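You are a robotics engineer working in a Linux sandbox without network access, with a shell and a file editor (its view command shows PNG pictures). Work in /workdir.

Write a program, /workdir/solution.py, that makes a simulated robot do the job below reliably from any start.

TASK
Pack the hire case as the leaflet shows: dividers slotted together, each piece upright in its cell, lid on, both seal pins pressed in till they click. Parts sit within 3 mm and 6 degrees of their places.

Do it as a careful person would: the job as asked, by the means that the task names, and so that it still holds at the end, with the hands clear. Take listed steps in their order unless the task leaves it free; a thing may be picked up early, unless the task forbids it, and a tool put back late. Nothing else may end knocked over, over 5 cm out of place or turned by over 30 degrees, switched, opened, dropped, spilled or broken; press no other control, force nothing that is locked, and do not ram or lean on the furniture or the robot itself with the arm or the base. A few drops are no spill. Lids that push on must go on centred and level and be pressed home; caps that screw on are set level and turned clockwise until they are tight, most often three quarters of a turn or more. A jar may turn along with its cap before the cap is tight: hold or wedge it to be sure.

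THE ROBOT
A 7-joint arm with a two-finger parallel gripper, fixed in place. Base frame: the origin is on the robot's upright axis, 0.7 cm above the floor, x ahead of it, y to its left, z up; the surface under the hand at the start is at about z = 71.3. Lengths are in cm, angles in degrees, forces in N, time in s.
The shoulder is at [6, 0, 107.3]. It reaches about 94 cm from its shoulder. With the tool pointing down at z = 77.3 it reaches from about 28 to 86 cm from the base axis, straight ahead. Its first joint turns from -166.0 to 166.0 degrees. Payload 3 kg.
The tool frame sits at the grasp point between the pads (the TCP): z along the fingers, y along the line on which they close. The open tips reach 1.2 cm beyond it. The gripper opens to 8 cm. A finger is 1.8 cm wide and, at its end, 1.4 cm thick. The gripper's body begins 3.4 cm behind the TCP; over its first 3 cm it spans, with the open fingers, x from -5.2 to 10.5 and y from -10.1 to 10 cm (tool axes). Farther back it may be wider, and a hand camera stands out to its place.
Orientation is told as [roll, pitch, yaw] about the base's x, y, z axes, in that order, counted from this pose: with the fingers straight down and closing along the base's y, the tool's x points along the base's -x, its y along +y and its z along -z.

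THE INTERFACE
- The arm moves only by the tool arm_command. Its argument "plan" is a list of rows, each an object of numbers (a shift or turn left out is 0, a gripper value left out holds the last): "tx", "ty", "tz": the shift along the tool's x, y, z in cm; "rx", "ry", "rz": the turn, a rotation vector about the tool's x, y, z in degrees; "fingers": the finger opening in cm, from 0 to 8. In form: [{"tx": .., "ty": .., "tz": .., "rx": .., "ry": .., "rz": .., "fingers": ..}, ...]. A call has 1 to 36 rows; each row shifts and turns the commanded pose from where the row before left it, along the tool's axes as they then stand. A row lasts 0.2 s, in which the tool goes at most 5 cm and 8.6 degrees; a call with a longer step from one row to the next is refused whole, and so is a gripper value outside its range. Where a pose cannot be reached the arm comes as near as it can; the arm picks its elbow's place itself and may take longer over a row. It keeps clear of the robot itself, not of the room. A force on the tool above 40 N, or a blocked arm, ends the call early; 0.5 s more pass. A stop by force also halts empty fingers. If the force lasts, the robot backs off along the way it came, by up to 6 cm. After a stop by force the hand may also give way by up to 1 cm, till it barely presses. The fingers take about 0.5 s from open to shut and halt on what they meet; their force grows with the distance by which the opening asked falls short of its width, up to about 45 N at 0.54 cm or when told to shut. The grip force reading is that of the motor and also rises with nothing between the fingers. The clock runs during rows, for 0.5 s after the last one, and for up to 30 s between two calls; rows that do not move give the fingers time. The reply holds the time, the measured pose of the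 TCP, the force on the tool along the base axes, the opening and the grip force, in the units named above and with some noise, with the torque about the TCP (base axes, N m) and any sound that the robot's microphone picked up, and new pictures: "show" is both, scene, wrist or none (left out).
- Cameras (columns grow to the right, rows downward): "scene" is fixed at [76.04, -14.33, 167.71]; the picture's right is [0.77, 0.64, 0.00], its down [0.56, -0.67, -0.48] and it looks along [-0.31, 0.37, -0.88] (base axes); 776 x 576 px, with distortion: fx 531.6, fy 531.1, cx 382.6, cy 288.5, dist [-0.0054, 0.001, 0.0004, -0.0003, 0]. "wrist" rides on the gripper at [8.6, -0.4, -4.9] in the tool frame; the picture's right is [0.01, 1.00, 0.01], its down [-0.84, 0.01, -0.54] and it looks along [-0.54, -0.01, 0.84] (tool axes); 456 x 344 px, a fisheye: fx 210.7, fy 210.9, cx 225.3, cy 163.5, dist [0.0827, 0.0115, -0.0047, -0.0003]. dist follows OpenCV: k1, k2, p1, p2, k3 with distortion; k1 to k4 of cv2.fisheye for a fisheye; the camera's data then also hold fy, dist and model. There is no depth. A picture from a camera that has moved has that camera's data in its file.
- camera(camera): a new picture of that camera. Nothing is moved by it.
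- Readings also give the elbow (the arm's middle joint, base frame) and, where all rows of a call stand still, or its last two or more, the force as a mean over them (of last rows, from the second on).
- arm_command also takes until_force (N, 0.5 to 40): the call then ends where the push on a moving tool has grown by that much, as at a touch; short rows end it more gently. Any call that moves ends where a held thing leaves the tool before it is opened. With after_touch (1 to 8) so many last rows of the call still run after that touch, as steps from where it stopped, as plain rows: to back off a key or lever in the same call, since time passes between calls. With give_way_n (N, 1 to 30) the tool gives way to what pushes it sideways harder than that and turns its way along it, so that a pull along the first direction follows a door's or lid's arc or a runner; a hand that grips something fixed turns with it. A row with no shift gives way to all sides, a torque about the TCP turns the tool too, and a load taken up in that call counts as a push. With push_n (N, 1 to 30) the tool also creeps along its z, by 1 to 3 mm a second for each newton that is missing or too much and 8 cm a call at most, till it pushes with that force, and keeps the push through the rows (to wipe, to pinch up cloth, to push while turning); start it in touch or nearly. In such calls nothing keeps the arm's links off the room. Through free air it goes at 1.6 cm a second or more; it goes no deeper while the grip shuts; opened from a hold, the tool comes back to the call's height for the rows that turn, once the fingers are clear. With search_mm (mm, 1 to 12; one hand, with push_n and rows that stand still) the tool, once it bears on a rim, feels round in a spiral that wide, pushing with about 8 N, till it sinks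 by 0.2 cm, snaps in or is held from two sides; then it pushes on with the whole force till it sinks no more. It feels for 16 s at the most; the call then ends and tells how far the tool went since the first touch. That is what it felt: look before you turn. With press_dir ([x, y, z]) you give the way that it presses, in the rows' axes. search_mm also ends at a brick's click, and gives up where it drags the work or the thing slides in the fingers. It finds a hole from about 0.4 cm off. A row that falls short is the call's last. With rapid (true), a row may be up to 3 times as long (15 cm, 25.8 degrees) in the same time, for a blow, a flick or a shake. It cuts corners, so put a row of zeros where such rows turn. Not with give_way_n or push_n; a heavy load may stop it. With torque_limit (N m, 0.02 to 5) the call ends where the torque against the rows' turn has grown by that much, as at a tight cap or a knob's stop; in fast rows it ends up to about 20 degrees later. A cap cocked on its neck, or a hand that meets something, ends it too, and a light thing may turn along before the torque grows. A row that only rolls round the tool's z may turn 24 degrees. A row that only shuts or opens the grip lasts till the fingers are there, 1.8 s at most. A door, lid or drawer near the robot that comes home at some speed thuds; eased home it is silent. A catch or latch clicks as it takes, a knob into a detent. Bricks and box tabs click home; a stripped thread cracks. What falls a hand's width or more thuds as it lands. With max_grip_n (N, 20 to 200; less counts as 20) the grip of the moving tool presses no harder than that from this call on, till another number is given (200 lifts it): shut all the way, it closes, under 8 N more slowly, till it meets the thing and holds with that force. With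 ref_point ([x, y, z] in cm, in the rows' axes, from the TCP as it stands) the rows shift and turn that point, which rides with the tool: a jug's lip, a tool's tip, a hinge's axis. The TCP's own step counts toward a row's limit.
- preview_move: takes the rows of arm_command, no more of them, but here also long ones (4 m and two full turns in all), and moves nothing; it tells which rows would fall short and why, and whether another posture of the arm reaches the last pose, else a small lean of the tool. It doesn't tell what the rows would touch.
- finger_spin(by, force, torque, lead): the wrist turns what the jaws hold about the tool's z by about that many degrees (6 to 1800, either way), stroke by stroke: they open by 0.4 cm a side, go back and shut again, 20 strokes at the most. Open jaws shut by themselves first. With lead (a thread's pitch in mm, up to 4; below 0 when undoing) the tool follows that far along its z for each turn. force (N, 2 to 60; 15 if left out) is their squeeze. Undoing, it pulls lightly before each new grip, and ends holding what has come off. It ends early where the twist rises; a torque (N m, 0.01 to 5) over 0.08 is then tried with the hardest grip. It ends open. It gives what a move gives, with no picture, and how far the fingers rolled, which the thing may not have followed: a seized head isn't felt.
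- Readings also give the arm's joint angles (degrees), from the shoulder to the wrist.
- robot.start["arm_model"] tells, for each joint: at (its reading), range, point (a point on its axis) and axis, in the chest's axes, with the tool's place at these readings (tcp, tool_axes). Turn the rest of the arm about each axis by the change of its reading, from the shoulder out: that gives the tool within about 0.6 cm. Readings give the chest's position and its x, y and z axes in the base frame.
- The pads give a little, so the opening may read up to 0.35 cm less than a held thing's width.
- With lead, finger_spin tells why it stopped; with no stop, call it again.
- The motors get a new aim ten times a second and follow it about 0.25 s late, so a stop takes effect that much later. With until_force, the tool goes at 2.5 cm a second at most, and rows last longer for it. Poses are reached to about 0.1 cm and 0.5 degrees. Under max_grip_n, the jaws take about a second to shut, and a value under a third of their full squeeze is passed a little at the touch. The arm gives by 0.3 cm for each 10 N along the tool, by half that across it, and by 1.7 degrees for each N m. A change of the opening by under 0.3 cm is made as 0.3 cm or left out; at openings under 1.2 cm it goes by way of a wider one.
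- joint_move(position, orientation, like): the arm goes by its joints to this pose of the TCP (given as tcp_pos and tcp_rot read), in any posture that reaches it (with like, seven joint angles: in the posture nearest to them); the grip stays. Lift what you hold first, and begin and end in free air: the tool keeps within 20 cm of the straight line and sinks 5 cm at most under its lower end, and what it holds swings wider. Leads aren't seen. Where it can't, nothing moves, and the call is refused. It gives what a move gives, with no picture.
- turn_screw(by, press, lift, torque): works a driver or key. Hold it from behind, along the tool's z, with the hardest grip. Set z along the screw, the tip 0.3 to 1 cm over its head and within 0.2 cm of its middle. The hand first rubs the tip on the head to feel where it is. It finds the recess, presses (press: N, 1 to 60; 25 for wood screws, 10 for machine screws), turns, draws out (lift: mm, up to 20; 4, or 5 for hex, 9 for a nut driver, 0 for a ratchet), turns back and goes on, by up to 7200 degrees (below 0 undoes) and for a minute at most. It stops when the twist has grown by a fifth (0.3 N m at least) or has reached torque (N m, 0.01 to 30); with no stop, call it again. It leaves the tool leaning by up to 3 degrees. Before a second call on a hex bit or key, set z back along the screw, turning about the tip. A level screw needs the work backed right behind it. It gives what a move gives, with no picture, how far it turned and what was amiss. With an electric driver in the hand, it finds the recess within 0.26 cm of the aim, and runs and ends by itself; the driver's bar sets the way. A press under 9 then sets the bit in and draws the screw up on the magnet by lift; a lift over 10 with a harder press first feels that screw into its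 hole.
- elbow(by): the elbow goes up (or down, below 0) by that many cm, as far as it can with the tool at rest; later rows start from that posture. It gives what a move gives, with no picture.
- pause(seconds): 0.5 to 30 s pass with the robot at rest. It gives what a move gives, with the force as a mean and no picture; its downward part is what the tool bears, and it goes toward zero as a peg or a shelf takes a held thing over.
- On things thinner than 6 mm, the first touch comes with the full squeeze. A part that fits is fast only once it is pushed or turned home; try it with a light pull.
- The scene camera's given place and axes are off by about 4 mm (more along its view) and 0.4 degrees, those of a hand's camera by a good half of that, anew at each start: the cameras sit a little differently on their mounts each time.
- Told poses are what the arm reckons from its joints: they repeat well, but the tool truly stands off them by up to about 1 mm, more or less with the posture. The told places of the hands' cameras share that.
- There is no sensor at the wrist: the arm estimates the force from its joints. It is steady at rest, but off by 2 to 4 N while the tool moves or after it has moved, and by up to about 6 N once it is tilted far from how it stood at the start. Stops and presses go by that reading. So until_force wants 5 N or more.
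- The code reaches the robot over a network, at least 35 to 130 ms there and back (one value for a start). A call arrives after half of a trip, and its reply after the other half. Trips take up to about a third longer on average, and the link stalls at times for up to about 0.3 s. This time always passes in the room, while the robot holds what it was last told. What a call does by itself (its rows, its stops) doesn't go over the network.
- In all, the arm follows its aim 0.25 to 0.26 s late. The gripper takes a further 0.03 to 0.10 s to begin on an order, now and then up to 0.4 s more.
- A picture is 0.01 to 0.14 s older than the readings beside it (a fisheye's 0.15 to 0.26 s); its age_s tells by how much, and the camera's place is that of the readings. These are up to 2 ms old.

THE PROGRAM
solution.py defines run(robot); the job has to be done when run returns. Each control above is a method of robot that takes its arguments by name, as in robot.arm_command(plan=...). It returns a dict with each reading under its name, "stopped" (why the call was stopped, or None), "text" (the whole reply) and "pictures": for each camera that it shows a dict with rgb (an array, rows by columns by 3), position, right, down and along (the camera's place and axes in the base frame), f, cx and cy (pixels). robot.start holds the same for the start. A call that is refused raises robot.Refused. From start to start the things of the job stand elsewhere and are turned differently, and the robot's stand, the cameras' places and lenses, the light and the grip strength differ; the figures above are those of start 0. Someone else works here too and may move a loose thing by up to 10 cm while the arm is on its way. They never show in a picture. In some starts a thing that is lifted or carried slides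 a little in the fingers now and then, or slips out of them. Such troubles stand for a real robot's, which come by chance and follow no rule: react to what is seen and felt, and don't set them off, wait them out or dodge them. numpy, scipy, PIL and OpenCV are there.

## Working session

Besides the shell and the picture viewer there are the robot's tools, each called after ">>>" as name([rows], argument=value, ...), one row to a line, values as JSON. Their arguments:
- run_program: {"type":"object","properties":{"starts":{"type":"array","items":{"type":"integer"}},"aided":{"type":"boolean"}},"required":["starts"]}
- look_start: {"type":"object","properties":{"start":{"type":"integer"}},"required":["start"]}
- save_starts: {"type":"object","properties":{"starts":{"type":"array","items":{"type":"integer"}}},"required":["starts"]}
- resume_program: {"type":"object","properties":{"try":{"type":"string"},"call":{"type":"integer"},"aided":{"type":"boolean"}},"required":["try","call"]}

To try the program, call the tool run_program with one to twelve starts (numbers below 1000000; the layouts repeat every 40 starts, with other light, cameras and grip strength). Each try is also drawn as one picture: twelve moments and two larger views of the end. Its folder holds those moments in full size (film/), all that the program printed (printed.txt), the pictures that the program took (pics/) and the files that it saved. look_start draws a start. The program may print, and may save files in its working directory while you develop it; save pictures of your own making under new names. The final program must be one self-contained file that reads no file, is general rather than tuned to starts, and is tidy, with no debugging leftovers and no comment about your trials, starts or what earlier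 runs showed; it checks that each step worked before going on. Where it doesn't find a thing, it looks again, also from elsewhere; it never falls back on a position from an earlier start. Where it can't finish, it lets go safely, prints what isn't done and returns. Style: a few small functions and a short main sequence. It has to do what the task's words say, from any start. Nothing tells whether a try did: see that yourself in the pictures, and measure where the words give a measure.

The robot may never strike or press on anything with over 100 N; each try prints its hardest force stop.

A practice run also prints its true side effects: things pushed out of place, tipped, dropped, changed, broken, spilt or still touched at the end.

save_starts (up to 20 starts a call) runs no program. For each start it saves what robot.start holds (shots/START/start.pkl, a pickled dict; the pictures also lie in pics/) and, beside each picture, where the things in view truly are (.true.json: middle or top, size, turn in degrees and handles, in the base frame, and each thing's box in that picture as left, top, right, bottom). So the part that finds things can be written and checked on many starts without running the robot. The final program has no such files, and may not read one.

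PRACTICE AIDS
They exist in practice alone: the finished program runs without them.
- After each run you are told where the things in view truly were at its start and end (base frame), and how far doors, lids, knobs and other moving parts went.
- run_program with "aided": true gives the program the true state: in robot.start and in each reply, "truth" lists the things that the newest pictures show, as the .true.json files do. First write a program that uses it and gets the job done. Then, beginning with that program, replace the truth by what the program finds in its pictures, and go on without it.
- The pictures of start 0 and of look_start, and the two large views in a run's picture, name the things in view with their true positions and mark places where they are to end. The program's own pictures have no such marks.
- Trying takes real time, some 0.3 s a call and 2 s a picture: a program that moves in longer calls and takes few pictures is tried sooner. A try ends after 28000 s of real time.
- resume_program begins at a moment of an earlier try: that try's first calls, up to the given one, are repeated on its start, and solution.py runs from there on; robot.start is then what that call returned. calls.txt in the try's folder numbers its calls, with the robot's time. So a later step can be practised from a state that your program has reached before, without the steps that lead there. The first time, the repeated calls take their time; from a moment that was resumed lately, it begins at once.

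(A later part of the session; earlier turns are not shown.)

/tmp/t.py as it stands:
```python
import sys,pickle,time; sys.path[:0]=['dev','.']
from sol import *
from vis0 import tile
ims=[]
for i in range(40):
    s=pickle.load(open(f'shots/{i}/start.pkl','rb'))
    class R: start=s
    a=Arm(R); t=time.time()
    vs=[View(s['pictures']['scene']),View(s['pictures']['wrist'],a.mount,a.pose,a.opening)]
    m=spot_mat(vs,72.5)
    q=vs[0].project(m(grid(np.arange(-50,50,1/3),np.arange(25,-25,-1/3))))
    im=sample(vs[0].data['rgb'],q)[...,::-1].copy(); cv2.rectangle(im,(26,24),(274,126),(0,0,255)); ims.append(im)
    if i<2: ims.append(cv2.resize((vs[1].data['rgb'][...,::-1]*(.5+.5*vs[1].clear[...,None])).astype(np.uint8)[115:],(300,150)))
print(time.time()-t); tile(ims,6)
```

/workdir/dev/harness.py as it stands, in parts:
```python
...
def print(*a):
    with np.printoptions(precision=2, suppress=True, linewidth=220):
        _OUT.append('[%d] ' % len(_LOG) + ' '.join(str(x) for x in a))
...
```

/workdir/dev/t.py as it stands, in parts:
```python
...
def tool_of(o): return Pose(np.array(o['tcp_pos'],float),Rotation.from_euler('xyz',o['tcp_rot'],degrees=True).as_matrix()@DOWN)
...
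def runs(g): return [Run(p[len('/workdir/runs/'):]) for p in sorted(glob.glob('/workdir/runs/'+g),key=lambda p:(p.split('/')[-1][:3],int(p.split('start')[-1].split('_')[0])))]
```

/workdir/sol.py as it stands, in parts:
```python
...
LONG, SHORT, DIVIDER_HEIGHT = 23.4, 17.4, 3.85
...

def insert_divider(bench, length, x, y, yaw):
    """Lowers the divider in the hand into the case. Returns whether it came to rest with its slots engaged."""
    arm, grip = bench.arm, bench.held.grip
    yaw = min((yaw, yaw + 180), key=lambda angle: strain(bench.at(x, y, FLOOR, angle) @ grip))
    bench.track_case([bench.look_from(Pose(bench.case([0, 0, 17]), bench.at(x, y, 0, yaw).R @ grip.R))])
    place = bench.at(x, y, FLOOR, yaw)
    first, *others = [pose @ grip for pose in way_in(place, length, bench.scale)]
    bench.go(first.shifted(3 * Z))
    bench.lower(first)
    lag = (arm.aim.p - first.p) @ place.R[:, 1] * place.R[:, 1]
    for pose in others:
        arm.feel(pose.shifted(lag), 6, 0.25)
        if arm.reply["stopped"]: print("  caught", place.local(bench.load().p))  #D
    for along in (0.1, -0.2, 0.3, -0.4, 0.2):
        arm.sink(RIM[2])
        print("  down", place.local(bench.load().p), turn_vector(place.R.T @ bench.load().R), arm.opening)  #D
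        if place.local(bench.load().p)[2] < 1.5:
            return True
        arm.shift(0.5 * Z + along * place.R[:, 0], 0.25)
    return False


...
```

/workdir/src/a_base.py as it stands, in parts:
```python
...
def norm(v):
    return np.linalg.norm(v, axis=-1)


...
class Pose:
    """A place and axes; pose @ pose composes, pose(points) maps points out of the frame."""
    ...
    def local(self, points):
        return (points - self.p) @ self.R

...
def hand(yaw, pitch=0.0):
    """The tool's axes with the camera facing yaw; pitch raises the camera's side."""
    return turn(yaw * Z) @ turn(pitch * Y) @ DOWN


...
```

```bash
cd /workdir && cat dev/td.py dev/fake.py dev/res.py dev/sum.py dev/acc.py
```

```text
exec(open('/workdir/dev/t.py').read())
import re
def surveys(r):
    out=[]
    for i in r.idx:
        if 'survey_store' in r.L[i][3]:
            if out and i-out[-1][-1]<=3 and all('survey_store' in r.L[j][3] for j in range(out[-1][-1],i)) and len(out[-1])<7: out[-1].append(i)
            else: out.append([i])
    return [o for o in out if len(o) in (4,7)]
def mat_of(r):
    m=re.search(r'mat \[(.*?)\]',open(r.path+'/out.txt').read()); return r.case@Pose(np.array(m.group(1).split(),float))
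def tr(r,i,name='divider',ulim=-15):
    T=[t for t in (r.L[i][2].get('truth') or []) if name in t['name'] and r.case.local(np.array(t['centre']))[0]<ulim]
    print(i,[(t['name'][:5],r.case.local(np.array(t['centre'])).round(2).tolist(),t.get('tilt')) for t in T])
def inhand(r,ids,name='divider'):
    for i in ids:
        o=r.L[i][2]
        if 'tcp_pos' not in o: continue
        T=[t for t in o.get('truth') or [] if name in t['name']]
        if T:
            t=min(T,key=lambda t:norm(np.subtract(t['centre'],o['tcp_pos']))); c=np.array(t['centre'])
            print(i,t['name'][:5],r.case.local(c).round(2),'yaw',round(wrap(t['yaw']-r.case.yaw,180),1),'tilt',t['tilt'],'tool',tool_of(o).local(c).round(2),np.round(np.subtract(t.get('foot_top_z',[0,0]),r.case.p[2]),1))
exec(open('/workdir/dev/td.py').read())
class _R: pass
def fake_bench(r,n=0):
    rb=_R(); rb.start=r.L[0][2]; b=Bench(rb); b.scale=r.scale; b.case=r.case; txt=open(r.path+'/out.txt').read()
    b.mat=mat_of(r)
    if os.path.exists(r.path+'/cal2.pkl'):
        a=pickle.load(open(r.path+'/cal2.pkl','rb')); b.mat=Pose(*a[:2]); b.leaflet=Pose(*a[2:])
    m=re.search(r'store \[(.*?)\]',txt); b.lid=r.case@Pose(np.array(m.group(1).split(),float))
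    C=eval(re.findall(r'\] cups (.*)',txt)[n])
    b.cups=[Cup([k for k in KINDS if k.name[:2]==c[0]][0],Pose(b.ground(r.case([c[1],c[2],0])))) for c in C]
    b.arm.can_follow=lambda p:True; b.lift=b.let_go=lambda:None
    return b
# usage: res.py RUN ndividers_done ncups_done [lid_done]
exec(open('/workdir/dev/td.py').read())
r=Run(sys.argv[1]); nd,nc=int(sys.argv[2]),int(sys.argv[3]); mat=mat_of(r); leaf='None'
P=lambda q:'Pose(np.array(%r), np.array(%r))'%(q.p.tolist(),q.R.tolist())
if os.path.exists(r.path+'/cal2.pkl'):
    a=pickle.load(open(r.path+'/cal2.pkl','rb')); mat=Pose(*a[:2]); leaf=P(Pose(*a[2:]))
open('/workdir/dev/_res.py','w').write(f'''
def study_table(bench):
    bench.case, bench.mat, bench.leaflet, bench.scale = {P(r.case)}, {P(mat)}, {leaf}, {float(r.scale)}
    bench.arm.mount[:] = {r.mount.tolist()}; bench.packed = set(_done)
    print("case mat", bench.case.local(bench.mat.p))
    _pk.dump((bench.case.p, bench.case.R, bench.scale, bench.arm.mount), open("cal.pkl", "wb"))
DIVIDER_PLACES = DIVIDER_PLACES[{nd}:]; _done, CUP_PLACES = CUP_PLACES[:{nc}], CUP_PLACES[{nc}:]
''')
import sys,glob,re
for f in sorted(glob.glob('/workdir/runs/%s/out.txt'%sys.argv[1]),key=lambda f:(f.split('/')[-2][:3],int(re.search(r'start(\d+)',f).group(1)))):
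    L=open(f).read().splitlines(); print('==',f.split('/')[-2],L[-1])
    n=0
    for l in L[:-1]:
        if re.search('TROUBLE|caught|track|unwound|Stopped|Error|pressed.*None',l):
            n+=1
            if n<12: print('  ',l[:150])
exec(open('/workdir/dev/td.py').read())
def acc(T,s):
    D=[t for t in T if 'divider' in t['name']]; c=np.mean([t['centre'] for t in D],0)
    yaw=np.mean([wrap(t['yaw']-D[0]['yaw'],90) for t in D])+D[0]['yaw']; F=Pose(c,turn(yaw*Z))
    E=[norm([wrap(p[0]-3*s,6*s),wrap(p[1],6*s)]) for t in T if t not in D for p in [F.local(np.array(t['centre']))]]
    return len(T),'max %.2f'%max(E),'tilt',max(t['tilt'] for t in T),'dz %.1f'%np.ptp([t['centre'][2] for t in D])
for r in runs(sys.argv[1]):
    if not hasattr(r,"scale"): print(r.path[14:],"no cal"); continue
    T=[l[2]['truth'] for l in r.L if len(l[2].get('truth') or [])>=16]
    txt=open(r.path+'/out.txt').read()
    print(r.path[14:],acc(T[-1],r.scale) if T else '','snaps',sum('snap' in str(l[2].get('heard')) for l in r.L),'thuds',sum('thud' in str(l[2].get('heard')) for l in r.L),'sealed' in txt, sorted({(round(float(a)),round(float(b))) for a,b,c in re.findall(r'\] pin \[ *(\S+) +(\S+).* (\S+)\n',txt[:txt.find('floor')]) if float(c)>.58}))
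```

```bash
cd /workdir && cut -c1-200 runs/036_start76/out.txt | sed -n '1,200p' | tail -50; echo; cut -c1-200 runs/036_start73/out.txt | head -70
```

```text
[288]   examined shot glass [ 41.49 -18.11] 0 0.39 [(0, 44, 0.54), (93, 170, 0.17), (180, -46, 0.37)]
[288] cups [('vo', 8.2, -20.4, 0, 0.74), ('vo', 34.2, -7.2, 0, 0.69), ('vo', 42.3, 3.9, 0, 0.65), ('vo', 20.9, 8.1, 0, 0.64), ('sa', 27.6, -14.5, 0, 0.77), ('sa', 26.7, -4.7, 0, 0.73), ('sa', 21.4, -0
[291] pin [  7.47 -20.     1.23] 180 104 0.39
[293] pin [ -3.04 -14.09   0.99] -76 90 0.87
[295] pin [ -8.41 -19.64   1.09] -2 92 1.0
[302]   stray score 0.77
[305]   fallen 17.4 [-28.82 -11.21   0.83] 87 True
[305] store [-28.49   2.72  -0.23] [(17.4, -28.8, -11.2, 0.8)] 0
[306]   plan True [-15.23   1.9    1.86] 3.82 1.4 7.5
[306] TROUBLE the hand has no room
[309]   seen [-0.02 -0.23  1.01] [-0.   -0.92  0.73] 0.17
[316] cups [('vo', 20.9, 8.0, 0, 0.77), ('vo', 34.2, -7.3, 0, 0.77), ('vo', 8.2, -20.4, 0, 0.74), ('vo', 42.3, 3.9, 0, 0.69), ('sa', 26.7, -4.7, 0, 0.82), ('sa', 21.4, -0.1, 0, 0.78), ('sa', 27.7, -14
[319] pin [ -3.03 -14.11   0.99] -76 90 0.93
[321] pin [ -8.38 -19.67   1.14] -3 92 0.92
[328]   stray score 0.77
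[331]   fallen 17.4 [-28.69 -11.25   0.84] 87 True
[331] store [-28.48   2.71  -0.23] [(17.4, -28.7, -11.2, 0.8)] 0
[332]   plan True [-16.43   1.9    1.5 ] 3.82 1.4 8.7
[332] TROUBLE the hand has no room
[335]   seen [-0.02 -0.14  1.03] [-0.   -1.67 -0.76] 0.2
[342] cups [('vo', 34.2, -7.3, 0, 0.76), ('vo', 20.9, 8.0, 0, 0.75), ('vo', 8.2, -20.4, 0, 0.75), ('vo', 42.3, 3.9, 0, 0.68), ('sa', 26.7, -4.7, 0, 0.82), ('sa', 21.4, -0.1, 0, 0.78), ('sa', 27.7, -14
[345] pin [ -3.05 -14.08   0.99] -76 90 0.92
[347] pin [ -8.39 -19.65   1.06] -3 92 0.98
[354]   stray score 0.77
[357]   fallen 17.4 [-28.77 -11.22   0.88] 87 True
[357] store [-28.51   2.73  -0.22] [(17.4, -28.8, -11.2, 0.9)] 0
[358]   plan True [14.33  1.9   1.5 ] 3.82 1.4 6.6
[364]   shoved 4.2 [-5.18 -0.97  2.  ] [-0.9, -0.9, -1.0]
[373]   stray score 0.77
[376]   fallen 17.4 [-28.71 -11.24   0.84] 88 True
[376] store [-28.5    2.74  -0.25] [(17.4, -28.7, -11.2, 0.8)] 0
[377]   plan True [14.33  1.91  1.5 ] 3.82 1.4 6.6
[383]   shoved 4.2 [-5.23 -0.93  0.74] [-0.4, 1.1, -0.8]
[392]   stray score 0.77
[395]   fallen 17.4 [-28.57 -11.25   0.84] 87 True
[395] store [-28.52   2.72  -0.23] [(17.4, -28.6, -11.2, 0.8)] 0
[396]   plan True [-17.63   1.91   1.5 ] 3.83 1.4 9.9
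[396] TROUBLE the hand has no room
[399]   seen [-0.02  0.06  1.02] [-0.   -1.07  0.42] 0.22
[406] cups [('vo', 34.2, -7.3, 0, 0.76), ('vo', 20.9, 8.0, 0, 0.74), ('vo', 8.2, -20.4, 0, 0.74), ('vo', 42.3, 3.9, 0, 0.69), ('sa', 26.7, -4.7, 0, 0.8), ('sa', 21.4, -0.1, 0, 0.77), ('sa', 27.7, -14.
[409] pin [ -3.07 -14.08   0.99] -76 90 0.84
[411] pin [ -8.4  -19.64   1.08] -3 92 1.0
[418]   stray score 0.77
[421]   fallen 17.4 [-28.67 -11.21   0.9 ] 89 True
[421] store [-28.49   2.73  -0.24] [(17.4, -28.7, -11.2, 0.9)] 0
[422]   plan True [-14.33   1.91   1.5 ] 3.82 1.4 6.6
[422] TROUBLE the hand has no room
[425]   seen [0.01 0.02 0.99] [ 0.    0.48 -0.79] 0.18
[425] Stopped because the hand has no room. Not done: dividers, pieces, lid, seal pins.
cpu 92 calls 429 pics 286

[9] case [38.46 43.85 73.52] 0.9618254474029845 0.9349680170575693 [ 0.43  0.22  0.01 -0.45 -0.3  -0.17]
[22]   examined shot glass [ 31.28 -22.42] 9 0.35 [(9, -90, 0.44), (90, -156, 0.19), (171, 90, 0.28)]
[22] cups [('vo', 22.7, 0.1, 0, 0.83), ('vo', 19.7, -17.2, 0, 0.77), ('vo', 10.1, -15.6, 0, 0.75), ('vo', 22.8, 14.4, 0, 0.72), ('sa', 38.7, -6.1, 16, 0.77), ('sa', 42.4, -15.3, 0, 0.73), ('sa', 42.6,
[24]   unwound [42.9, -23.4, 13.0, 140.2, 5.9, 62.9, -4.8]
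[27] pin [ -9.1  -13.65   0.96] 41 90 0.85
[29] pin [ -5.33 -25.38   0.36] -171 90 0.83
[32] floor -0.1701637473678943 [1.2, -1.1, -1.2]
[33] case [38.47 43.84 73.35] 0.9599184705360508 0.8820882088208821 [ 0.32  0.05  0.2  -0.64 -0.11 -0.13] mat [-2.69 -4.22  0.  ] leaflet [-4.62 22.69 -0.43]
[40] store [-36.03   7.5   -0.27] [(23.4, -29.2, -11.3, 0.0), (23.4, -29.3, -7.8, 0.0), (17.4, -29.2, -13.8, 0.0), (17.4, -29.2, -16.3, 0.0), (17.4, -29.1, -19.8, 0.0)] 5
[43] divider 23.4 grasp [-1.78  0.    3.1 ] 1.6 relook [ 0.04 -0.03  0.  ] 0.91
[50]   track [-0.12  0.02  0.  ] -0.03 0.99
[58]   down [0.08 0.12 2.27] [0.2  0.4  0.06] 0.29
[60]   down [0.17 0.03 2.28] [0.2  0.3  0.16] 0.29
[62]   down [-0.03  0.04  2.3 ] [0.2  0.3  0.06] 0.29
[64]   down [0.27 0.06 2.27] [0.2  0.2  0.16] 0.29
[66]   down [-0.15  0.05  2.31] [0.2  0.3  0.16] 0.29
[68]   track [0.37 0.06 0.  ] -0.39 0.97
[76]   down [ 0.15 -0.01  2.24] [-0.3   0.   -0.18] 0.29
[78]   down [ 0.22 -0.04  2.25] [-0.2   0.   -0.07] 0.29
[80]   down [-0.02  0.01  2.24] [-0.2   0.1  -0.07] 0.29
[82]   down [ 0.33 -0.01  2.21] [-0.3   0.   -0.08] 0.29
[84]   down [-0.05 -0.02  2.25] [-0.2   0.1  -0.07] 0.29
[85] TROUBLE the divider doesn't go in
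[89]   down [-0.06 -0.09  0.21] [-0.01 -0.22 -0.2 ] 0.29
[94]   track [ 0.14 -0.    0.  ] -0.01 0.86
[94]   seen [-0.21  0.13  0.82] [ 0.   -2.87 -0.  ] 0.12
[101] cups [('vo', 22.3, 0.1, 0, 0.82), ('vo', 19.3, -17.2, 0, 0.72), ('vo', 9.8, -15.6, 0, 0.72), ('vo', 22.3, 14.4, 0, 0.67), ('sa', 38.3, -5.9, 16, 0.76), ('sa', 42.0, -15.2, 0, 0.72), ('sa', 42.1,
[104] pin [ -5.52 -25.49   0.36] -171 90 0.94
[106] pin [ -9.4  -13.77   0.96] 41 90 0.98
[113]   stray score 0.84
[116]   fallen 23.4 [-37.53   2.45   3.79] 93 True
[116] store [-36.41   7.11  -0.29] [(23.4, -29.4, -11.6, 0.0), (17.4, -29.4, -14.1, 0.0), (17.4, -29.4, -16.6, 0.0), (17.4, -29.3, -20.1, 0.0), (23.4, -37.5, 2.4, 3.8)] 4
[119] divider 23.4 grasp [-1.78  0.    3.1 ] 0.75 relook [ 0.04 -0.04  0.  ] 0.93
[134]   down [ 0.1  -0.01  0.02] [ 0.1  -0.2  -0.14] 0.29
[138]   seen [-0.06 -0.   -0.06] [-0.    0.04 -0.05] 0.95
[145]   stray score 0.84
[148]   fallen 23.4 [-37.54   2.45   3.81] 93 True
[148] store [-36.43   7.08  -0.29] [(17.4, -29.5, -14.1, 0.0), (17.4, -29.5, -16.6, 0.0), (17.4, -29.3, -20.1, 0.0), (23.4, -37.5, 2.4, 3.8)] 3
[149]   plan True [3.73 1.85 1.5 ] 3.71 1.4 -6.6
[155]     scoop 3.70575678999373 3.71 [-0.2 -0.2 -0.2]
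[157]     scoop 3.20575678999373 3.31 [-0.2  0.4 -0.6]
[159]     scoop 2.70575678999373 2.74 [-2.8  1.3  2.9]
[161]     scoop 2.20575678999373 2.27 [-4.3 -0.3  4.2]
[163]     scoop 1.70575678999373 1.73 [-4.3 -0.3  3.6]
[165]     scoop 1.20575678999373 1.26 [-2.7  0.4  3. ]
[167]     scoop 0.5 0.58 [-2.1 -0.4  4. ]
[169] TROUBLE the fingers missed
[174]   seen [-0.08  0.13  0.79] [-0.   -1.08  0.01] 0.18
[184]   examined shot glass [ 31.05 -22.29] 8 0.35 [(8, -94, 0.45), (92, -37, 0.2), (172, 86, 0.26)]
[184] cups [('vo', 22.3, 0.1, 0, 0.82), ('vo', 19.4, -17.1, 0, 0.74), ('vo', 9.8, -15.6, 0, 0.73), ('vo', 22.3, 14.4, 0, 0.64), ('sa', 38.3, -5.9, 16, 0.76), ('sa', 42.0, -15.1, 0, 0.73), ('sa', 42.1,
[187] pin [ 10.7  -15.75   0.96] 39 90 0.23
[189] pin [ -9.38 -13.8    0.96] 42 90 0.89
[191] pin [ -5.47 -25.5    0.36] -171 90 0.8
[198]   stray score 0.84
[201]   fallen 23.4 [-38.05   4.21   3.71] 91 True
[201] store [-36.14   8.9   -0.25] [(17.4, -29.4, -14.2, 0.0), (17.4, -29.4, -16.6, 0.0), (17.4, -29.3, -20.1, 0.0), (23.4, -38.0, 4.2, 3.7)] 3
[202]   plan True [4.03 1.85 1.5 ] 3.7 1.4 -6.3
[208]     scoop 3.6973223332917873 3.67 [-0.1 -0.1  0.4]
[210]     scoop 3.1973223332917873 3.17 [-1.2  0.7  0.4]
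[212]     scoop 2.6973223332917873 2.66 [-0.4 -1.  -1.1]
[214]     scoop 2.1973223332917873 2.2 [ 0.1 -0.1  2.9]
[216]     scoop 1.6973223332917873 1.73 [-3.4 -2.6  3.5]
[218]     scoop 1.1973223332917873 1.26 [-2.9 -2.9  3. ]
[220]     scoop 0.5 0.54 [-1.8 -1.7  3.5]
[222] TROUBLE the fingers missed
[227]   seen [-0.08  0.15  0.79] [-0.   -1.14 -0.08] 0.17
[237]   examined shot glass [ 31.02 -22.38] 9 0.38 [(9, -90, 0.48), (88, 42, 0.22), (171, 90, 0.26)]
[237] cups [('vo', 22.3, 0.1, 0, 0.83), ('vo', 19.4, -17.2, 0, 0.74), ('vo', 9.8, -15.6, 0, 0.71), ('vo', 22.3, 14.4, 0, 0.67), ('sa', 38.3, -5.9, 16, 0.74), ('sa', 42.0, -15.1, 0, 0.73), ('sa', 42.1,
[240] pin [ -5.45 -25.49   0.36] -171 90 0.89
[242] pin [ -9.34 -13.79   0.96] 42 90 0.95
```

```bash
cd /workdir && cat src/h_cups.py src/j_pins.py; cat dev/t.py
```

```text
# ---------------------------------------------------------------- step 3: the pieces

CUP_PLACES = ([(VOTIVE, x, 0) for x in (-9, -3, 3, 9)] + [(SHOT, x, y) for y in (6, -6) for x in (-3, 3)]
              + [(POT, x, y) for y in (6, -6) for x in (-9, 9)])
PLAIN = 0.39        # the support from which there is no doubt about a cup
TABLE_SPOTS = ((-30, -15), (-8, -17), (14, -17), (36, -17), (36, 6), (16, 8), (-8, 8))


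def examine_cup(bench, hint):
    """The cup that close views make of a doubtful one, or None. A lying one is looked at from both ends as well."""
    kind, scale, middle = hint.kind, bench.scale, bench.ground(hint.pose([0, 0, 3 * (lean(hint.pose) > 45)]))
    views = [bench.look_at(middle + 2 * Z, 21, yaw, 25) for yaw in (-60, 45, 150)]
    cups = [fit_standing(views, kind, Pose(middle), bench.mat, scale)]
    if kind is SHOT:
        other_way = fit_glass(views, lambda steps: reverse(cups[0].pose, kind, scale).shifted(flat(steps)), scale)
        cups.append(replace(other_way, support=other_way.support - 0.04))
    for lain in islice(lying_hints(views, kind, middle + grid(*[np.arange(-3, 3, 0.3)] * 2), scale), 1):
        cups.append(fit_lying(views, kind, lain.pose, scale))
    print("  examined", kind.name, bench.case.local(middle)[:2], round(lean(hint.pose)), round(hint.support, 2), [(round(lean(c.pose)), round(wrap(heading(c.pose.R[:, 2]) - bench.case.yaw)), round(float(c.support), 2)) for c in cups])  #D
    cup = max((cup for cup in cups if cup.support > (0.38 if lean(cup.pose) > 45 else 0.28)), key=lambda cup: cup.support, default=None)
    if cup and on_its_side(cup.pose):
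        ends = [Pose(cup.pose([0, 0, 3]), turn((heading(cup.pose.R[:, 2]) + yaw) * Z)) for yaw in (0, 180)]
        cup = fit_lying(views + [bench.look_along(end, 21, 42) for end in ends], kind, cup.pose, scale)
        print("  ends", bench.case.local(cup.pose.p), round(lean(cup.pose)), round(wrap(heading(cup.pose.R[:, 2]) - bench.case.yaw)), round(float(cup.support), 2))  #D
        return cup if cup.support > 0.42 else None
    return cup


def survey_cups(bench):
    """Finds the loose cups: the plain ones first and, while some of a kind are missing, doubtful and lying ones."""
    scale = bench.scale
    views = [bench.look_at(bench.at(x, y).p, 27) for x, y in TABLE_SPOTS]
    spots = bench.case(grid(np.arange(-40, 54, 0.4), np.arange(-27, 26, 0.4), -0.2))
    upright, bench.cups = find_cups(views, spots, bench.mat, scale), []
    for kind in KINDS:
        missing = 4 - sum(packed is kind for packed, _, _ in bench.packed)
        hints = chain([cup for cup in upright if cup.kind is kind], islice(lying_hints(views, kind, spots, scale), 12))
        others = [cup for cup in upright if cup.kind is not kind and cup.support > PLAIN]
        while missing and (cup := next(hints, None)):
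            loose = outside(*bench.case.local(cup.pose([0, 0, 3]))[:2], scale * RIM) > 1
            if loose and all(apart(cup.pose, other.pose) > 3.8 for other in others + bench.cups):
                if cup.support > PLAIN and lean(cup.pose) < 45 or (cup := examine_cup(bench, cup)):
                    bench.cups.append(cup)
                    missing -= cup.support > PLAIN
    print("cups", [(c.kind.name[:2], *bench.case.local(c.pose.p)[:2].round(1).tolist(), round(lean(c.pose)), round(float(c.support), 2)) for c in bench.cups])  #D


def survey_table(bench):
    survey_cups(bench)
    survey_pins(bench, 2)


def side_grip(x, z, yaw, pitch):
    """The tool's pose in the frame of a round thing on its side; at yaw 0 the pitch leans the hand towards +z."""
    return Pose(np.array([x, 0, z]), lying(X, 0).R.T @ hand(yaw, pitch))


def standing_grasps(cup, scale):
    """Grasps of the part that stands out of the case. A leaning hand reaches farther, most when it stays short."""
    lowest = scale * (RIM[2] - FLOOR) + 0.25
    for pitch, short in [(pitch, 0) for pitch in (0, 15, -15, 28, -28, 40)] + [(44, 0.4), (48, 0.8), (54, 1.3)]:
        height = lowest + TIP * np.cos(np.radians(pitch)) + FINGER_WIDTH / 2 * np.sin(np.radians(abs(pitch)))
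        for yaw, slack in product(range(0, 360, 15), (2.6, 1.0)):
            grip = Pose((height - short / 2) * Z + short * towards(yaw), hand(yaw, pitch))
            yield Grasp(cup.pose, grip, 2 * scale * CUP_RADIUS, slack, abs(pitch) / 12 + 3 * short + DETOUR * (short > 1), cup)


def lying_grasps(cup, scale, in_the_open):
    """Grasps of a lying cup. A hand that leans far over its mouth can stand it up; any other can only move it."""
    righting = [(0, 52, 6), (180, -30, 6.5), (180, -20, 7.5)] * int(in_the_open)
    moving = [(yaw, pitch, DETOUR + abs(pitch) / 20) for yaw, pitch in product((0, 180), (0, 20, -15, 40, 55))]
    for (yaw, pitch, cost), slack in product(righting + moving, (2.6, 1.0)):
        grip = side_grip(0.2, scale * cup.kind.height - 1.8, yaw, pitch)
        yield Grasp(cup.pose, grip, 2 * scale * (CUP_RADIUS - 0.1), slack, cost, cup)


def laying_grasps(cup, scale):
    """Grasps of a cup that is upside down, by which it can be laid on its side."""
    for yaw, slack in product(range(0, 360, 15), (2.6, 1.0)):
        frame = cup.pose.nudged([0, 0, 0, 0, 0, yaw])
        yield Grasp(frame, side_grip(0.2, 2.0, 0, -30), 2 * scale * (CUP_RADIUS - 0.1), slack, DETOUR, cup)


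def cup_grasps(bench, cup):
    """Which end of a lying cup is its foot is sure only where nothing hides that end."""
    if not on_its_side(cup.pose):
        return (standing_grasps if lean(cup.pose) < 90 else laying_grasps)(cup, bench.scale)
    cloud = bench.obstacles(but=cup)
    return lying_grasps(cup, bench.scale, norm(cloud - cup.pose([0, 0, -1.5]) - 2 * Z).min() > 2)


def choose_cup(bench, kind):
    """The handiest grasp of a cup of this kind or, where there is no room for any, of the nearest other cup."""
    if not any(cup.kind is kind for cup in bench.cups):
        survey_table(bench)
    wanted = [cup for cup in bench.cups if cup.kind is kind]
    if not wanted:
        raise Trouble(f"no {kind.name} is to be seen")
    with suppress(NoRoom):
        return bench.choose([grasp for cup in wanted for grasp in cup_grasps(bench, cup)], 1.2)
    others = {cup: min(apart(cup.pose, one.pose) for one in wanted) for cup in bench.cups if cup not in wanted}
    return bench.choose([replace(grasp, cost=grasp.cost + distance / 2) for cup, distance in others.items() if distance < 16
                         for grasp in cup_grasps(bench, cup)], 1.2)


def pick_cup(bench, grasp):
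    """Closes on a cup after a look whether it is still there."""
    kind = grasp.thing.kind
    view = bench.look_from(bench.above(grasp.pose, 13), fingers=grasp.opening)
    if kind is SHOT and not on_its_side(grasp.frame):
        fit = fit_glass([view], lambda steps: grasp.frame.shifted(flat(steps)), bench.scale)
    else:
        level = (0, 0.3, 0.3) if on_its_side(grasp.frame) else (0.3, 0.3)
        fit = refine([view], grasp.frame, cup_model(kind, bench.scale), level, (5, 3, 2))
    print(kind.name, bench.case.local(grasp.frame.p), round(lean(grasp.frame)), "grasp", polar(grasp.pose)[[1, 3, 4, 5]].round(), grasp.slack, "relook", (fit.pose.p - grasp.frame.p)[:2], round(fit.support, 2))  #D
    if fit.support < 0.22 or norm(fit.pose.p - grasp.frame.p) > 0.7:
        raise Trouble(f"the {kind.name} has moved")
    bench.take(replace(grasp, frame=fit.pose))
    bench.cups.remove(grasp.thing)
    bench.draw_in(kind.height if on_its_side(grasp.frame) else CUP_RADIUS)


def take_cup(bench, kind):
    """Gets a cup of this kind into the hand, first standing it up or clearing the way where that is needed."""
    for _ in range(8):
        grasp = choose_cup(bench, kind)
        pick_cup(bench, grasp)
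        upright, detour = lean(grasp.frame) < 45, grasp.cost >= DETOUR
        if grasp.thing.kind is kind and upright and not detour:
            return bench.lift()
        attitude = LYING[0] if detour and not upright else Pose(0 * Z)
        place = bench.put_aside(list(islice(cup_grasps(bench, replace(grasp.thing, pose=attitude)), 0, 6, 2)))
        cup = examine_cup(bench, replace(grasp.thing, pose=place))
        bench.cups = bench.cups + [cup] if cup else []
    raise Trouble(f"no {kind.name} can be made to stand ready")


def diagonal(bench, grasp, foot):
    """The grasp, moved to a cup in a cell and turned so that the fingers come between its neighbours."""
    across = heading(grasp.grip.R[:, 1]) - bench.case.yaw
    frames = [Pose(foot + 0.5 * Z, turn((yaw - across) * Z)) for yaw in (45, 135, 225, 315)]
    best = bench.choose([replace(grasp, frame=frame, slack=1.2) for frame in frames], 1.0, -0.4)
    return replace(best, frame=Pose(foot, best.frame.R))


def bring_cup(bench, kind, x, y):
    take_cup(bench, kind)
    put = diagonal(bench, bench.held, bench.at(x, y, FLOOR).p)
    bench.go(bench.above(put.pose, 13), lowest=13)
    if bench.set_down(put.frame) > 2:
        raise Trouble(f"the {kind.name} doesn't go into its cell")
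    bench.release()


def cup_is_in(bench, kind, x, y):
    """Looks into a cell and centres the cup that stands there."""
    for tolerance in (0.14, 0.16, 0.19, 0.23, 0.28):
        view = bench.look_at(bench.at(x, y, kind.height).p, 14, polar(bench.arm.aim)[3], 0)
        bench.track_case([view])
        cell = bench.at(x, y, FLOOR)
        guesses = [cell] + [cell.shifted(0.45 * towards(yaw)) for yaw in range(0, 360, 60)]
        fit = best_fit([view], guesses, mouth_model(kind, bench.scale), (0.3, 0.3), (4, 3, 2))
        rim = edge_pixels(view, fit.pose(bench.scale * edges_along(ring(CUP_RADIUS, kind.height - 0.06), 0.2)))
        print("  seen", cell.local(fit.pose.p)[:2], round(fit.support, 2), round(alignment(view, *rim).mean(), 2))  #D
        if fit.support + alignment(view, *rim).mean() < 1.1:
            return False
        bench.packed.add((kind, x, y))
        if norm(fit.pose.p - cell.p) < tolerance:
            return True
        grasp = diagonal(bench, next(cup_grasps(bench, Cup(kind, fit.pose))), fit.pose.p)
        bench.go(grasp.pose.shifted(4 * Z), fingers=grasp.opening)
        bench.take(grasp)
        bench.set_down(Pose(cell.p, grasp.frame.R))
        bench.release()
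    raise Trouble(f"the {kind.name} doesn't stay in the middle of its cell")


def pack_cups(bench):
    survey_cups(bench)
    for place in CUP_PLACES:
        persist(bench, bring_cup, cup_is_in, *place)


# ---------------------------------------------------------------- step 5: the pins

TAB_TOP = LUG[2] + TAB_THICKNESS
PIN_SPOTS = ((-8, -17), (14, -17), (-30, -17), (-8, 10), (16, 8), (36, 6), (36, -17), (-30, 6))


def slant_grasp(pin, scale, slack=3.0):
    """The grasp of a lying pin with the hand leaning over its head, so that it can be stood on its tip."""
    return Grasp(pin, side_grip(0.6, 1.1, 0, 50), 2 * scale * HEAD_RADIUS, slack, 0, pin)


def moving_grasps(pin, scale):
    """Grasps of a lying pin from all sides, each centred on what comes between the pads."""
    points = pin(np.vstack(pin_solids(scale) + [ring(SHANK_RADIUS, z, 6) for z in np.arange(-2, 0, 0.3)]))
    head = pin([0, 0, 0.6])
    for aside, pitch in product(range(0, 360, 15), range(-24, 45, 4)):
        yaw = heading(pin.R[:, 2]) + aside
        x, y, _ = Pose(head, turn(yaw * Z)).local(points).T
        low, high = np.percentile(y[np.abs(x) < FINGER_WIDTH / 2 + 0.2], [0, 100])
        pose = Pose(head + (low + high) / 2 * towards(yaw + 90) + min(0.5 + abs(pitch) / 150, 0.7) * Z, hand(yaw, pitch))
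        cost = 2 + abs(wrap(aside, 90)) / 20 + abs(wrap(aside, 180)) / 60 + abs(pitch) / 20
        for slack, rise in ((1.6, 0), (0.8, 0), (1.6, 0.45)):
            yield Grasp(pin, pin.inverse() @ pose.shifted(rise * Z), high - low, slack, cost + 4 * rise, pin)


def tipping_grasps(pin, scale):
    """Grasps of a pin that stands on its head. Their frame lies flat once the pin is sure to fall on its side."""
    tilted = Pose(0.45 * X, turn(-20 * Y))
    holds = [(side_grip(0.3, -0.1, 0, -45), HEAD_RADIUS, 2), (side_grip(0.2, -2.3, 180, 76), SHANK_RADIUS, 3)]
    for yaw, (grip, radius, cost) in product(range(0, 360, 15), holds):
        yield Grasp(pin.nudged([0, 0, 0, 0, 0, yaw]) @ tilted.inverse(), tilted @ grip, 2 * scale * radius, 1.6, cost, pin)


def pin_grasps(bench, pin):
    if lean(pin) > 150:
        return list(tipping_grasps(pin, bench.scale))
    lies_flat = abs(lean(pin) - 90) < 2 and not -1.2 < past_mat(pin.p, bench.mat, bench.scale) < 4.5
    return [slant_grasp(pin, bench.scale, slack) for slack in (3.0, 1.6) if lies_flat] + list(moving_grasps(pin, bench.scale))


def examine_pin(bench, head):
    """The pose of the pin whose head is near the point, from two close views, or None."""
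    views = [bench.look_at(head, 18, yaw, 14) for yaw in (-20, 100)]
    spots = red_spots(views, head + grid(*[np.arange(-4, 4, 0.2)] * 2))
    if not len(spots):
        return None
    fit = fit_pin(views, min(spots, key=lambda spot: norm(spot - head)), bench.mat, bench.scale)
    print("pin", bench.case.local(fit.pose.p), round(wrap(heading(fit.pose.R[:, 2]) - bench.case.yaw)), round(lean(fit.pose)), round(fit.support, 2))  #D
    return fit.pose if fit.support > 0.58 else None


def survey_pins(bench, count):
    """Looks over the table, first where pins were last, until it has found that many loose ones."""
    places, bench.pins = [bench.case.local(pin.p)[:2] for pin in bench.pins] + list(PIN_SPOTS), []
    for x, y in places:
        area = bench.at(x, y)
        spots = red_spots([bench.look_at(area.p, 27)], area(grid(*[np.arange(-17, 17, 0.25)] * 2, 1.0)))
        for head in spots[outside(*bench.case.local(spots).T[:2], bench.scale * LUG) > 0.5][:4]:
            if all(norm(head - pin.p) > 2.5 for pin in bench.pins) and (pin := examine_pin(bench, head)):
                bench.pins.append(pin)
            if len(bench.pins) == count:
                return


def pick_pin(bench, grasp):
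    """Closes on a pin after a look whether it is still there."""
    pin = grasp.thing
    view = bench.look_from(bench.above(grasp.pose, 9.5), fingers=grasp.opening)
    fit = refine([view], pin, pin_model(bench.scale), (0.3, 0.3) if lean(pin) > 150 else (0, 0.3, 0.3, 5), (5, 3, 2))
    print("  grasp", grasp.grip.p, polar(grasp.pose).round(), round(grasp.width, 1), grasp.slack, round(grasp.cost, 1), "relook", pin.local(fit.pose.p), round(fit.support, 2))  #D
    if fit.support < 0.4:
        raise Trouble("the pin has moved")
    bench.take(replace(grasp, frame=fit.pose @ pin.inverse() @ grasp.frame))
    bench.pins = [other for other in bench.pins if other is not pin]
    bench.draw_in(SHANK_LENGTH)


def secure_pins(bench):
    """Moves the pins that a jolt may roll off the mat's edge, and those that the packed case would shut off."""
    level = lying(bench.scale * Z, 0)
    for pin in list(bench.pins):
        if abs(past_mat(pin([0, 0, 0.5]), bench.mat, bench.scale)) < 0.7 or bench.case.local(pin.p)[1] > RIM[1]:
            survey_store(bench)
            with suppress(Trouble):
                pick_pin(bench, bench.choose(moving_grasps(pin, bench.scale), 0.6, -0.5))
                bench.pins.append(bench.put_aside([slant_grasp(level, bench.scale), replace(bench.held, frame=level)]))
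            bench.let_go()


def take_pin(bench, count):
    """Gets one of that many pins into the slanting hand, first laying it elsewhere where there is no room for that."""
    for _ in range(5):
        survey_pins(bench, count)
        if not bench.pins:
            raise Trouble("no loose pin is to be seen")
        grasp = bench.choose([grasp for pin in bench.pins for grasp in pin_grasps(bench, pin)], 0.6, -0.5)
        pick_pin(bench, grasp)
        if grasp.cost == 0:
            return bench.lift()
        laid = bench.put_aside([slant_grasp(lying(bench.scale * Z, 0), bench.scale)])
        bench.pins, count = [laid], 1
    raise Trouble("the pin doesn't stay where it is laid")


def track_lid(bench):
    """Updates the closed case's pose where its lid shows that it has moved."""
    place = bench.at(0, 0, LEDGE[2])
    views = [bench.look_at(bench.case([0, 0, 6]), distance, yaw) for distance, yaw in ((22, 90), (26, 0))]
    fit = best_fit(views, [place, find_lid(views, place, bench.scale).pose], lid_model(bench.scale), LID_DOUBT, (5, 3, 2))
    print("  lid at", place.local(fit.pose.p), round(wrap(fit.pose.yaw - place.yaw, 180), 2), round(fit.support, 2))  #D
    if fit.support < 0.45:
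        raise Trouble("the closed case isn't to be seen")
    shift, yaw = flat(place.local(fit.pose.p)), wrap(fit.pose.yaw - place.yaw, 180)
    if norm(shift) > 0.16 or abs(yaw) > 0.6:
        bench.case, bench.lid = bench.case.nudged([*shift, 0, 0, yaw]), fit.pose


def bring_pin(bench, side):
    """Stands a pin in the hole of a tab, with the hand leaning away from the case."""
    track_lid(bench)
    take_pin(bench, 2 if side < 0 else 1)
    seats = [(bench.at(side * HOLE_X, 0, TAB_TOP + 1, 90 - 90 * side + by), abs(by) / 30) for by in range(-60, 61, 15)]
    put = bench.choose([replace(bench.held, frame=seat, slack=0, cost=cost) for seat, cost in seats], 0.3)
    bench.go(put.pose.shifted(8 * Z))
    if not bench.seat(put.frame, 0.45):
        raise Trouble("the pin doesn't go into its hole")
    bench.release(2)


def pin_is_in(bench, side):
    """Looks whether a pin stands in the tab, and presses it home."""
    seat = bench.at(side * HOLE_X, 0, TAB_TOP, 90 - 90 * side)
    view = bench.look_along(seat.nudged([0, 0, 0, 0, 0, 180 - 20 * side]), 16, 25)
    fit = best_fit([view], [seat.shifted(z * Z) for z in (0, 0.7, 1.4)], head_model(bench.scale), (0.2, 0.2, 0.4), (5, 3, 2))
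    print("  seen", seat.local(fit.pose.p), round(fit.support, 2))  #D
    if fit.support < 0.5:
        return False
    left, sound = bench.press(seat.shifted(bench.scale * HEAD_HEIGHT * Z), max(seat.local(fit.pose.p)[2], 0.8), 30)
    if "snap" not in sound and "click" not in sound and left > 0.15:
        raise Trouble("the pin doesn't click home")
    return left > -0.6


def seal_case(bench):
    for side in (-1, 1):
        persist(bench, bring_pin, pin_is_in, side)
import sys; sys.path.insert(0,'/workdir'); sys.path.insert(0,'/workdir/dev')
import pickle, glob, time, json
from sol import *
import sol
from vis0 import tile
np.set_printoptions(precision=3,suppress=True,linewidth=200)
def tool_of(o): return Pose(np.array(o['tcp_pos'],float),Rotation.from_euler('xyz',o['tcp_rot'],degrees=True).as_matrix()@DOWN)
def wv(o,mount): return View(o['pictures']['wrist'],mount,tool_of(o),o['width'])
def draw(view,ptsets,crop=None,size=450,cols=((0,255,255),(255,0,255),(0,0,255),(255,255,0)),text=None,gain=1.):
    im=np.clip(view.data['rgb'][...,::-1]*float(gain),0,255).astype(np.uint8); qs=[view.project(np.reshape(p,(-1,3))) for p in ptsets]
    if crop is None: k=size/im.shape[1]; o=np.zeros(2); sh=(size,int(im.shape[0]*k))
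    else:
        q=view.project(np.reshape(crop,(-1,3))) if crop is not True else np.vstack(qs)
        q=np.clip(q,0,[im.shape[1],im.shape[0]])
        lo,hi=q.min(0)-8,q.max(0)+8; w=(hi-lo).max(); o=(lo+hi)/2-w/2; k=size/w; sh=(size,size)
    out=cv2.warpAffine(im,np.array([[k,0,-k*o[0]],[0,k,-k*o[1]]]),sh,flags=cv2.INTER_CUBIC if k>=1 else cv2.INTER_LINEAR)
    for i,q in enumerate(qs):
        for x,y in (q-o)*k:
            if -9<x<3000 and -9<y<3000: cv2.circle(out,(int(round(x)),int(round(y))),1 if k>1.4 else 0,cols[i%len(cols)],-1)
    if text is not None: cv2.putText(out,str(text),(4,18),0,.6,(0,255,255),2)
    return out
def ray(view,px):
    r=least_squares(lambda d:view.project(view.camera(np.r_[d,1.]))-px,[0,0.]).x
    return view.camera.p,unit(view.camera.R@np.r_[r,1.])
def hit(view,px,z):
    c,d=ray(view,np.array(px,float)); return c+d*(z-c[2])/d[2]
def start0():
    L=pickle.load(open('/workdir/runs/004_start0/log.pkl','rb'))[1:]+pickle.load(open('/workdir/runs/005_start0/log.pkl','rb'))[1:15]
    m=np.array([-0.069,-0.048,-0.259,-0.032,0.177,-0.19])
    h0,h1=np.array([34.16,42.076,71.92]),np.array([54.065,22.,71.92])
    return [wv(o,m) for o in L],Pose((h0+h1)/2,turn(heading(h1-h0)*Z))
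def fitdims(vs,pose,d,fn,free=(0,1,2,5),spans=(5,3,2,2,2)):
    """fn(d)-> list of ('sil'|'line', points, contrast, n)"""
    d=np.array(d,float); free=list(free)
    for span in spans:
        M=[]
        for v in vs:
            for k,(kind,S,con,n) in enumerate(fn(d)):
                idx=np.arange(len(S))
                if kind=='sil': idx=cv2.convexHull(np.float32(v.project(pose(S))),None,True,False)[:,0]; idx=np.r_[idx,idx[0]]
                Wt=np.eye(len(S))[idx]
                way=np.r_[0,np.cumsum(norm(np.diff(S[idx],axis=0)))]; at=(np.arange(n)[:,None]+[.5,.52])*way[-1]/n
                W=np.stack([np.interp(at,way,c) for c in Wt.T],-1); E=W@S
                ok=v.shows(v.project(pose(E[:,0])))
                q,nn,st=find_edges(v,pose(E),con,span); ok&=st>.04
                M.append((v,k,W[ok,0],q[ok],nn[ok]))
        def ap(x):
            st=np.zeros(6); st[free]=x[:len(free)]; return pose.nudged(st),d+x[len(free):]
        def res(x):
            P,dd=ap(x); S=fn(dd)
            return np.concatenate([((v.project(P(W@S[k][1]))-q)*n).sum(1) for v,k,W,q,n in M]+[x*.3])
        r=least_squares(res,np.zeros(len(free)+len(d)),loss='cauchy',f_scale=.2*span); pose,d=ap(r.x)
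    return pose,d,np.median(abs(r.fun)),[[pose(W@fn(d)[k][1]) for v2,k,W,q,n in M if v2 is v] for v in vs]
import os
class Run:
        s.path=path=glob.glob('/workdir/runs/'+path)[0]; s.L=pickle.load(open(path+'/log.pkl','rb')); s.mount=np.zeros(6); s.k=int(path.split('start')[-1].split('_')[0])
        s.files={}
        for cam in ('wrist','scene'):
            fs=sorted(glob.glob(path+'/pics/*_%s.png'%cam),key=lambda f:int(f.split('/')[-1].split('_')[0]))
            idx=[i for i,l in enumerate(s.L) if cam in l[2]['pictures']]
            s.files[cam]=dict(zip(idx,fs[len(fs)-len(idx):]))
        s.idx=list(s.files['wrist']); s.cache={}
        s.truth=s.L[0][2].get('truth')
        if os.path.exists(path+'/cal.pkl'):
            p,R,s.scale,m=pickle.load(open(path+'/cal.pkl','rb')); s.case=Pose(p,R); s.mount[:]=m
    def view(s,i,cam='wrist'):
        if (i,cam) not in s.cache:
            o=s.L[i][2]; o['pictures'][cam]['rgb']=cv2.imread(s.files[cam][i])[...,::-1].copy()
            s.cache[i,cam]=wv(o,s.mount) if cam=='wrist' else View(o['pictures'][cam])
        return s.cache[i,cam]
    @property
    def V(s): return [s.view(i) for i in s.idx]
    def things(s):
        T=[]
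        for l in s.L:
            for t in l[2].get('truth') or []:
                if not any(u['name']==t['name'] and norm(np.subtract(u['centre'],t['centre']))<1 for u in T): T.append(t)
        return T
def ortho(views,frame,ur,vr,z,ppc=8):
    P=frame(grid(np.arange(*ur,1/ppc),np.arange(vr[1],vr[0],-1/ppc),z)); best=np.zeros(P.shape[:2]); out=np.zeros(P.shape,np.uint8)
    for v in views:
        q=v.project(P); w=v.shows(q)*(unit(v.camera.p-P)[...,2]); m=w>best; best[m]=w[m]; out[m]=sample(v.data['rgb'],q)[m][:,::-1]
    return out
def moves(r,th=.25):
    """prints changes of true things over the calls"""
    last={}
    for i,l in enumerate(r.L):
        o=l[2]
        if o.get('heard'): print(i,'heard',o['heard'],l[3][-40:])
        if o.get('stopped') and 'as much as' not in o['stopped']: print(i,'STOP',o['stopped'],l[3][-60:])
def calls(r,a,b):
    for i in range(a,min(b+1,len(r.L))):
        n,kw,o,st=r.L[i]
        if 'tcp_pos' in o: print(i,n[:4],len(kw.get('plan',[])),'/'.join(st.split('/')[-4:-1]),'t',o['clock'],r.case.local(np.array(o['tcp_pos'])).round(2),'F',o['ft_force'],'w',o['width'],(o['stopped'] or '')[:50],o.get('heard') or '','P' if o['pictures'] else '')
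def fk(r,angles):
    m=r.L[0][2]['arm_model']; ch=np.array(r.L[0][2]['chest position']); T=Pose(np.zeros(3)); pts=[];axs=[]
    for p,a,at,q in zip(m['point'],m['axis'],m['at'],angles):
        p=np.array(p); R=turn(np.array(a)*(q-at)); pts.append(T(p)+ch); axs.append(T.R@a); T=T@Pose(p-R@p,R)
    return np.array(pts+[T(m['tcp'])+ch]),np.array(axs)
def mark(r,word):
    import re
    m=re.search(r'\[(\d+)\] '+word,open(r.path+'/out.txt').read()); return int(m.group(1)) if m else None
def runs(g): return [Run(p[len('/workdir/runs/'):]) for p in sorted(glob.glob('/workdir/runs/'+g),key=lambda p:(p.split('/')[-1][:3],int(p.split('start')[-1].split('_')[0])))]
```

```bash
cd /workdir && cat > /tmp/q.py <<'E'
exec(open('/workdir/dev/td.py').read())
for r in runs('03[0246]*'):
    if not hasattr(r,'scale'): continue
    txt=open(r.path+'/out.txt').read()
    G=[(int(a),float(l),np.array(b.split(),float)) for a,l,b in re.findall(r'\[(\d+)\] divider (\S+) grasp \[(.*?)\]',txt)]
    D=[(int(a),np.array(b.split(),float)) for a,b in re.findall(r'\[(\d+)\]   down \[(.*?)\]',txt)]
    for i in r.idx:
        if 'insert_divider' not in r.L[i][3]: continue
        o=r.L[i][2]; T=[t for t in o.get('truth') or [] if 'divider' in t['name']]
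        if not T: continue
        t=min(T,key=lambda t:norm(np.subtract(t['centre'],o['tcp_pos']))); c=tool_of(o).local(np.array(t['centre']))
        g=[x for x in G if x[0]<=i]
        if not g: continue
        g=g[-1]; d=[x for x in D if x[0]>i]
        if not d: continue
        best=min((Pose(g[2],hand(y,3)).local(np.array([0,0,r.scale*DIVIDER_HEIGHT/2])) for y in (0,180)),key=lambda e:norm(e-c))
        if norm(c-best)>.22 or t['tilt']>1.5 or d[0][1][2]>1.5: print(r.path[14:],i,g[1],g[2][0],(c-best).round(2),t['tilt'],d[0][1][2])
E
timeout 500 python3 /tmp/q.py
```

```text
030_start0 147 17.4 -5.23 [-0.11  0.01  0.72] 7 3.8
030_start0 165 17.4 -5.23 [-0.18  0.02  0.79] 7 3.81
030_start0 248 17.4 0.0 [ 0.   -0.05 -0.22] 0 -0.28
030_start1 84 23.4 8.14 [ 0.04 -0.03  0.41] 0 -0.01
030_start2 131 17.4 -4.26 [ 0.15  0.05 -0.27] 1 -0.0
030_start4 80 23.4 -9.13 [ 0.08 -0.06 -0.5 ] 0 -0.04
030_start4 153 17.4 -5.31 [ 0.08  0.04 -0.33] 0 -0.03
030_start7 44 23.4 8.65 [ 0.08 -0.    0.46] 0 -0.06
030_start7 131 17.4 6.53 [ 0.01 -0.04  0.37] 0 0.01
030_start8 73 23.4 -1.79 [ 0.12 -0.03 -0.2 ] 0 -0.05
030_start9 106 23.4 8.68 [0.06 0.   0.35] 0 -0.02
030_start21 44 23.4 -3.23 [-0.06 -0.06 -0.36] 0 -0.04
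030_start21 146 17.4 -5.31 [ 0.06  0.04 -0.38] 0 -0.02
030_start23 102 17.4 5.94 [-0.   -0.01  0.31] 0 0.03
030_start24 60 23.4 -8.87 [ 0.07  0.06 -0.5 ] 0 -0.06
032_start45 73 23.4 8.9 [0.21 0.01 0.38] 0 -0.04
032_start45 102 17.4 6.49 [ 0.08 -0.06  0.26] 0 -0.01
032_start49 71 23.4 -4.16 [ 0.27 -0.01 -0.3 ] 0 -0.03
032_start49 100 23.4 8.66 [ 0.15 -0.    0.28] 0 -0.02
032_start49 158 17.4 -0.61 [-0.04 -0.24 -0.19] 0 0.01
032_start51 218 17.4 -5.49 [-0.01 -0.03 -0.31] 0 0.01
032_start62 140 17.4 0.0 [ 0.1  -0.02  0.25] 0 0.27
032_start63 109 17.4 5.93 [ 0.   -0.02  0.23] 0 -0.03
032_start67 59 23.4 -9.17 [ 0.07 -0.04 -0.59] 0 -0.02
032_start67 88 23.4 7.37 [0.07 0.02 0.33] 0 -0.04
036_start59 244 17.4 0.0 [-0.19 -0.04  1.58] 1 4.12
036_start59 262 17.4 0.0 [-0.58 -0.    1.33] 10 4.1
036_start59 368 17.4 0.96 [-0.04 -0.07 -0.37] 0 -0.34
036_start70 275 17.4 0.0 [ 0.01  0.02 -0.33] 0 -0.37
036_start73 49 23.4 -1.78 [ 0.1   0.05 -0.09] 0 2.27
036_start73 67 23.4 -1.78 [-0.2   0.08  0.24] 11 2.24
036_start75 443 17.4 0.0 [-0.05 -0.04 -0.26] 0 -0.21
036_start76 102 17.4 1.28 [-2.1   3.22 13.  ] 90 -0.02
```

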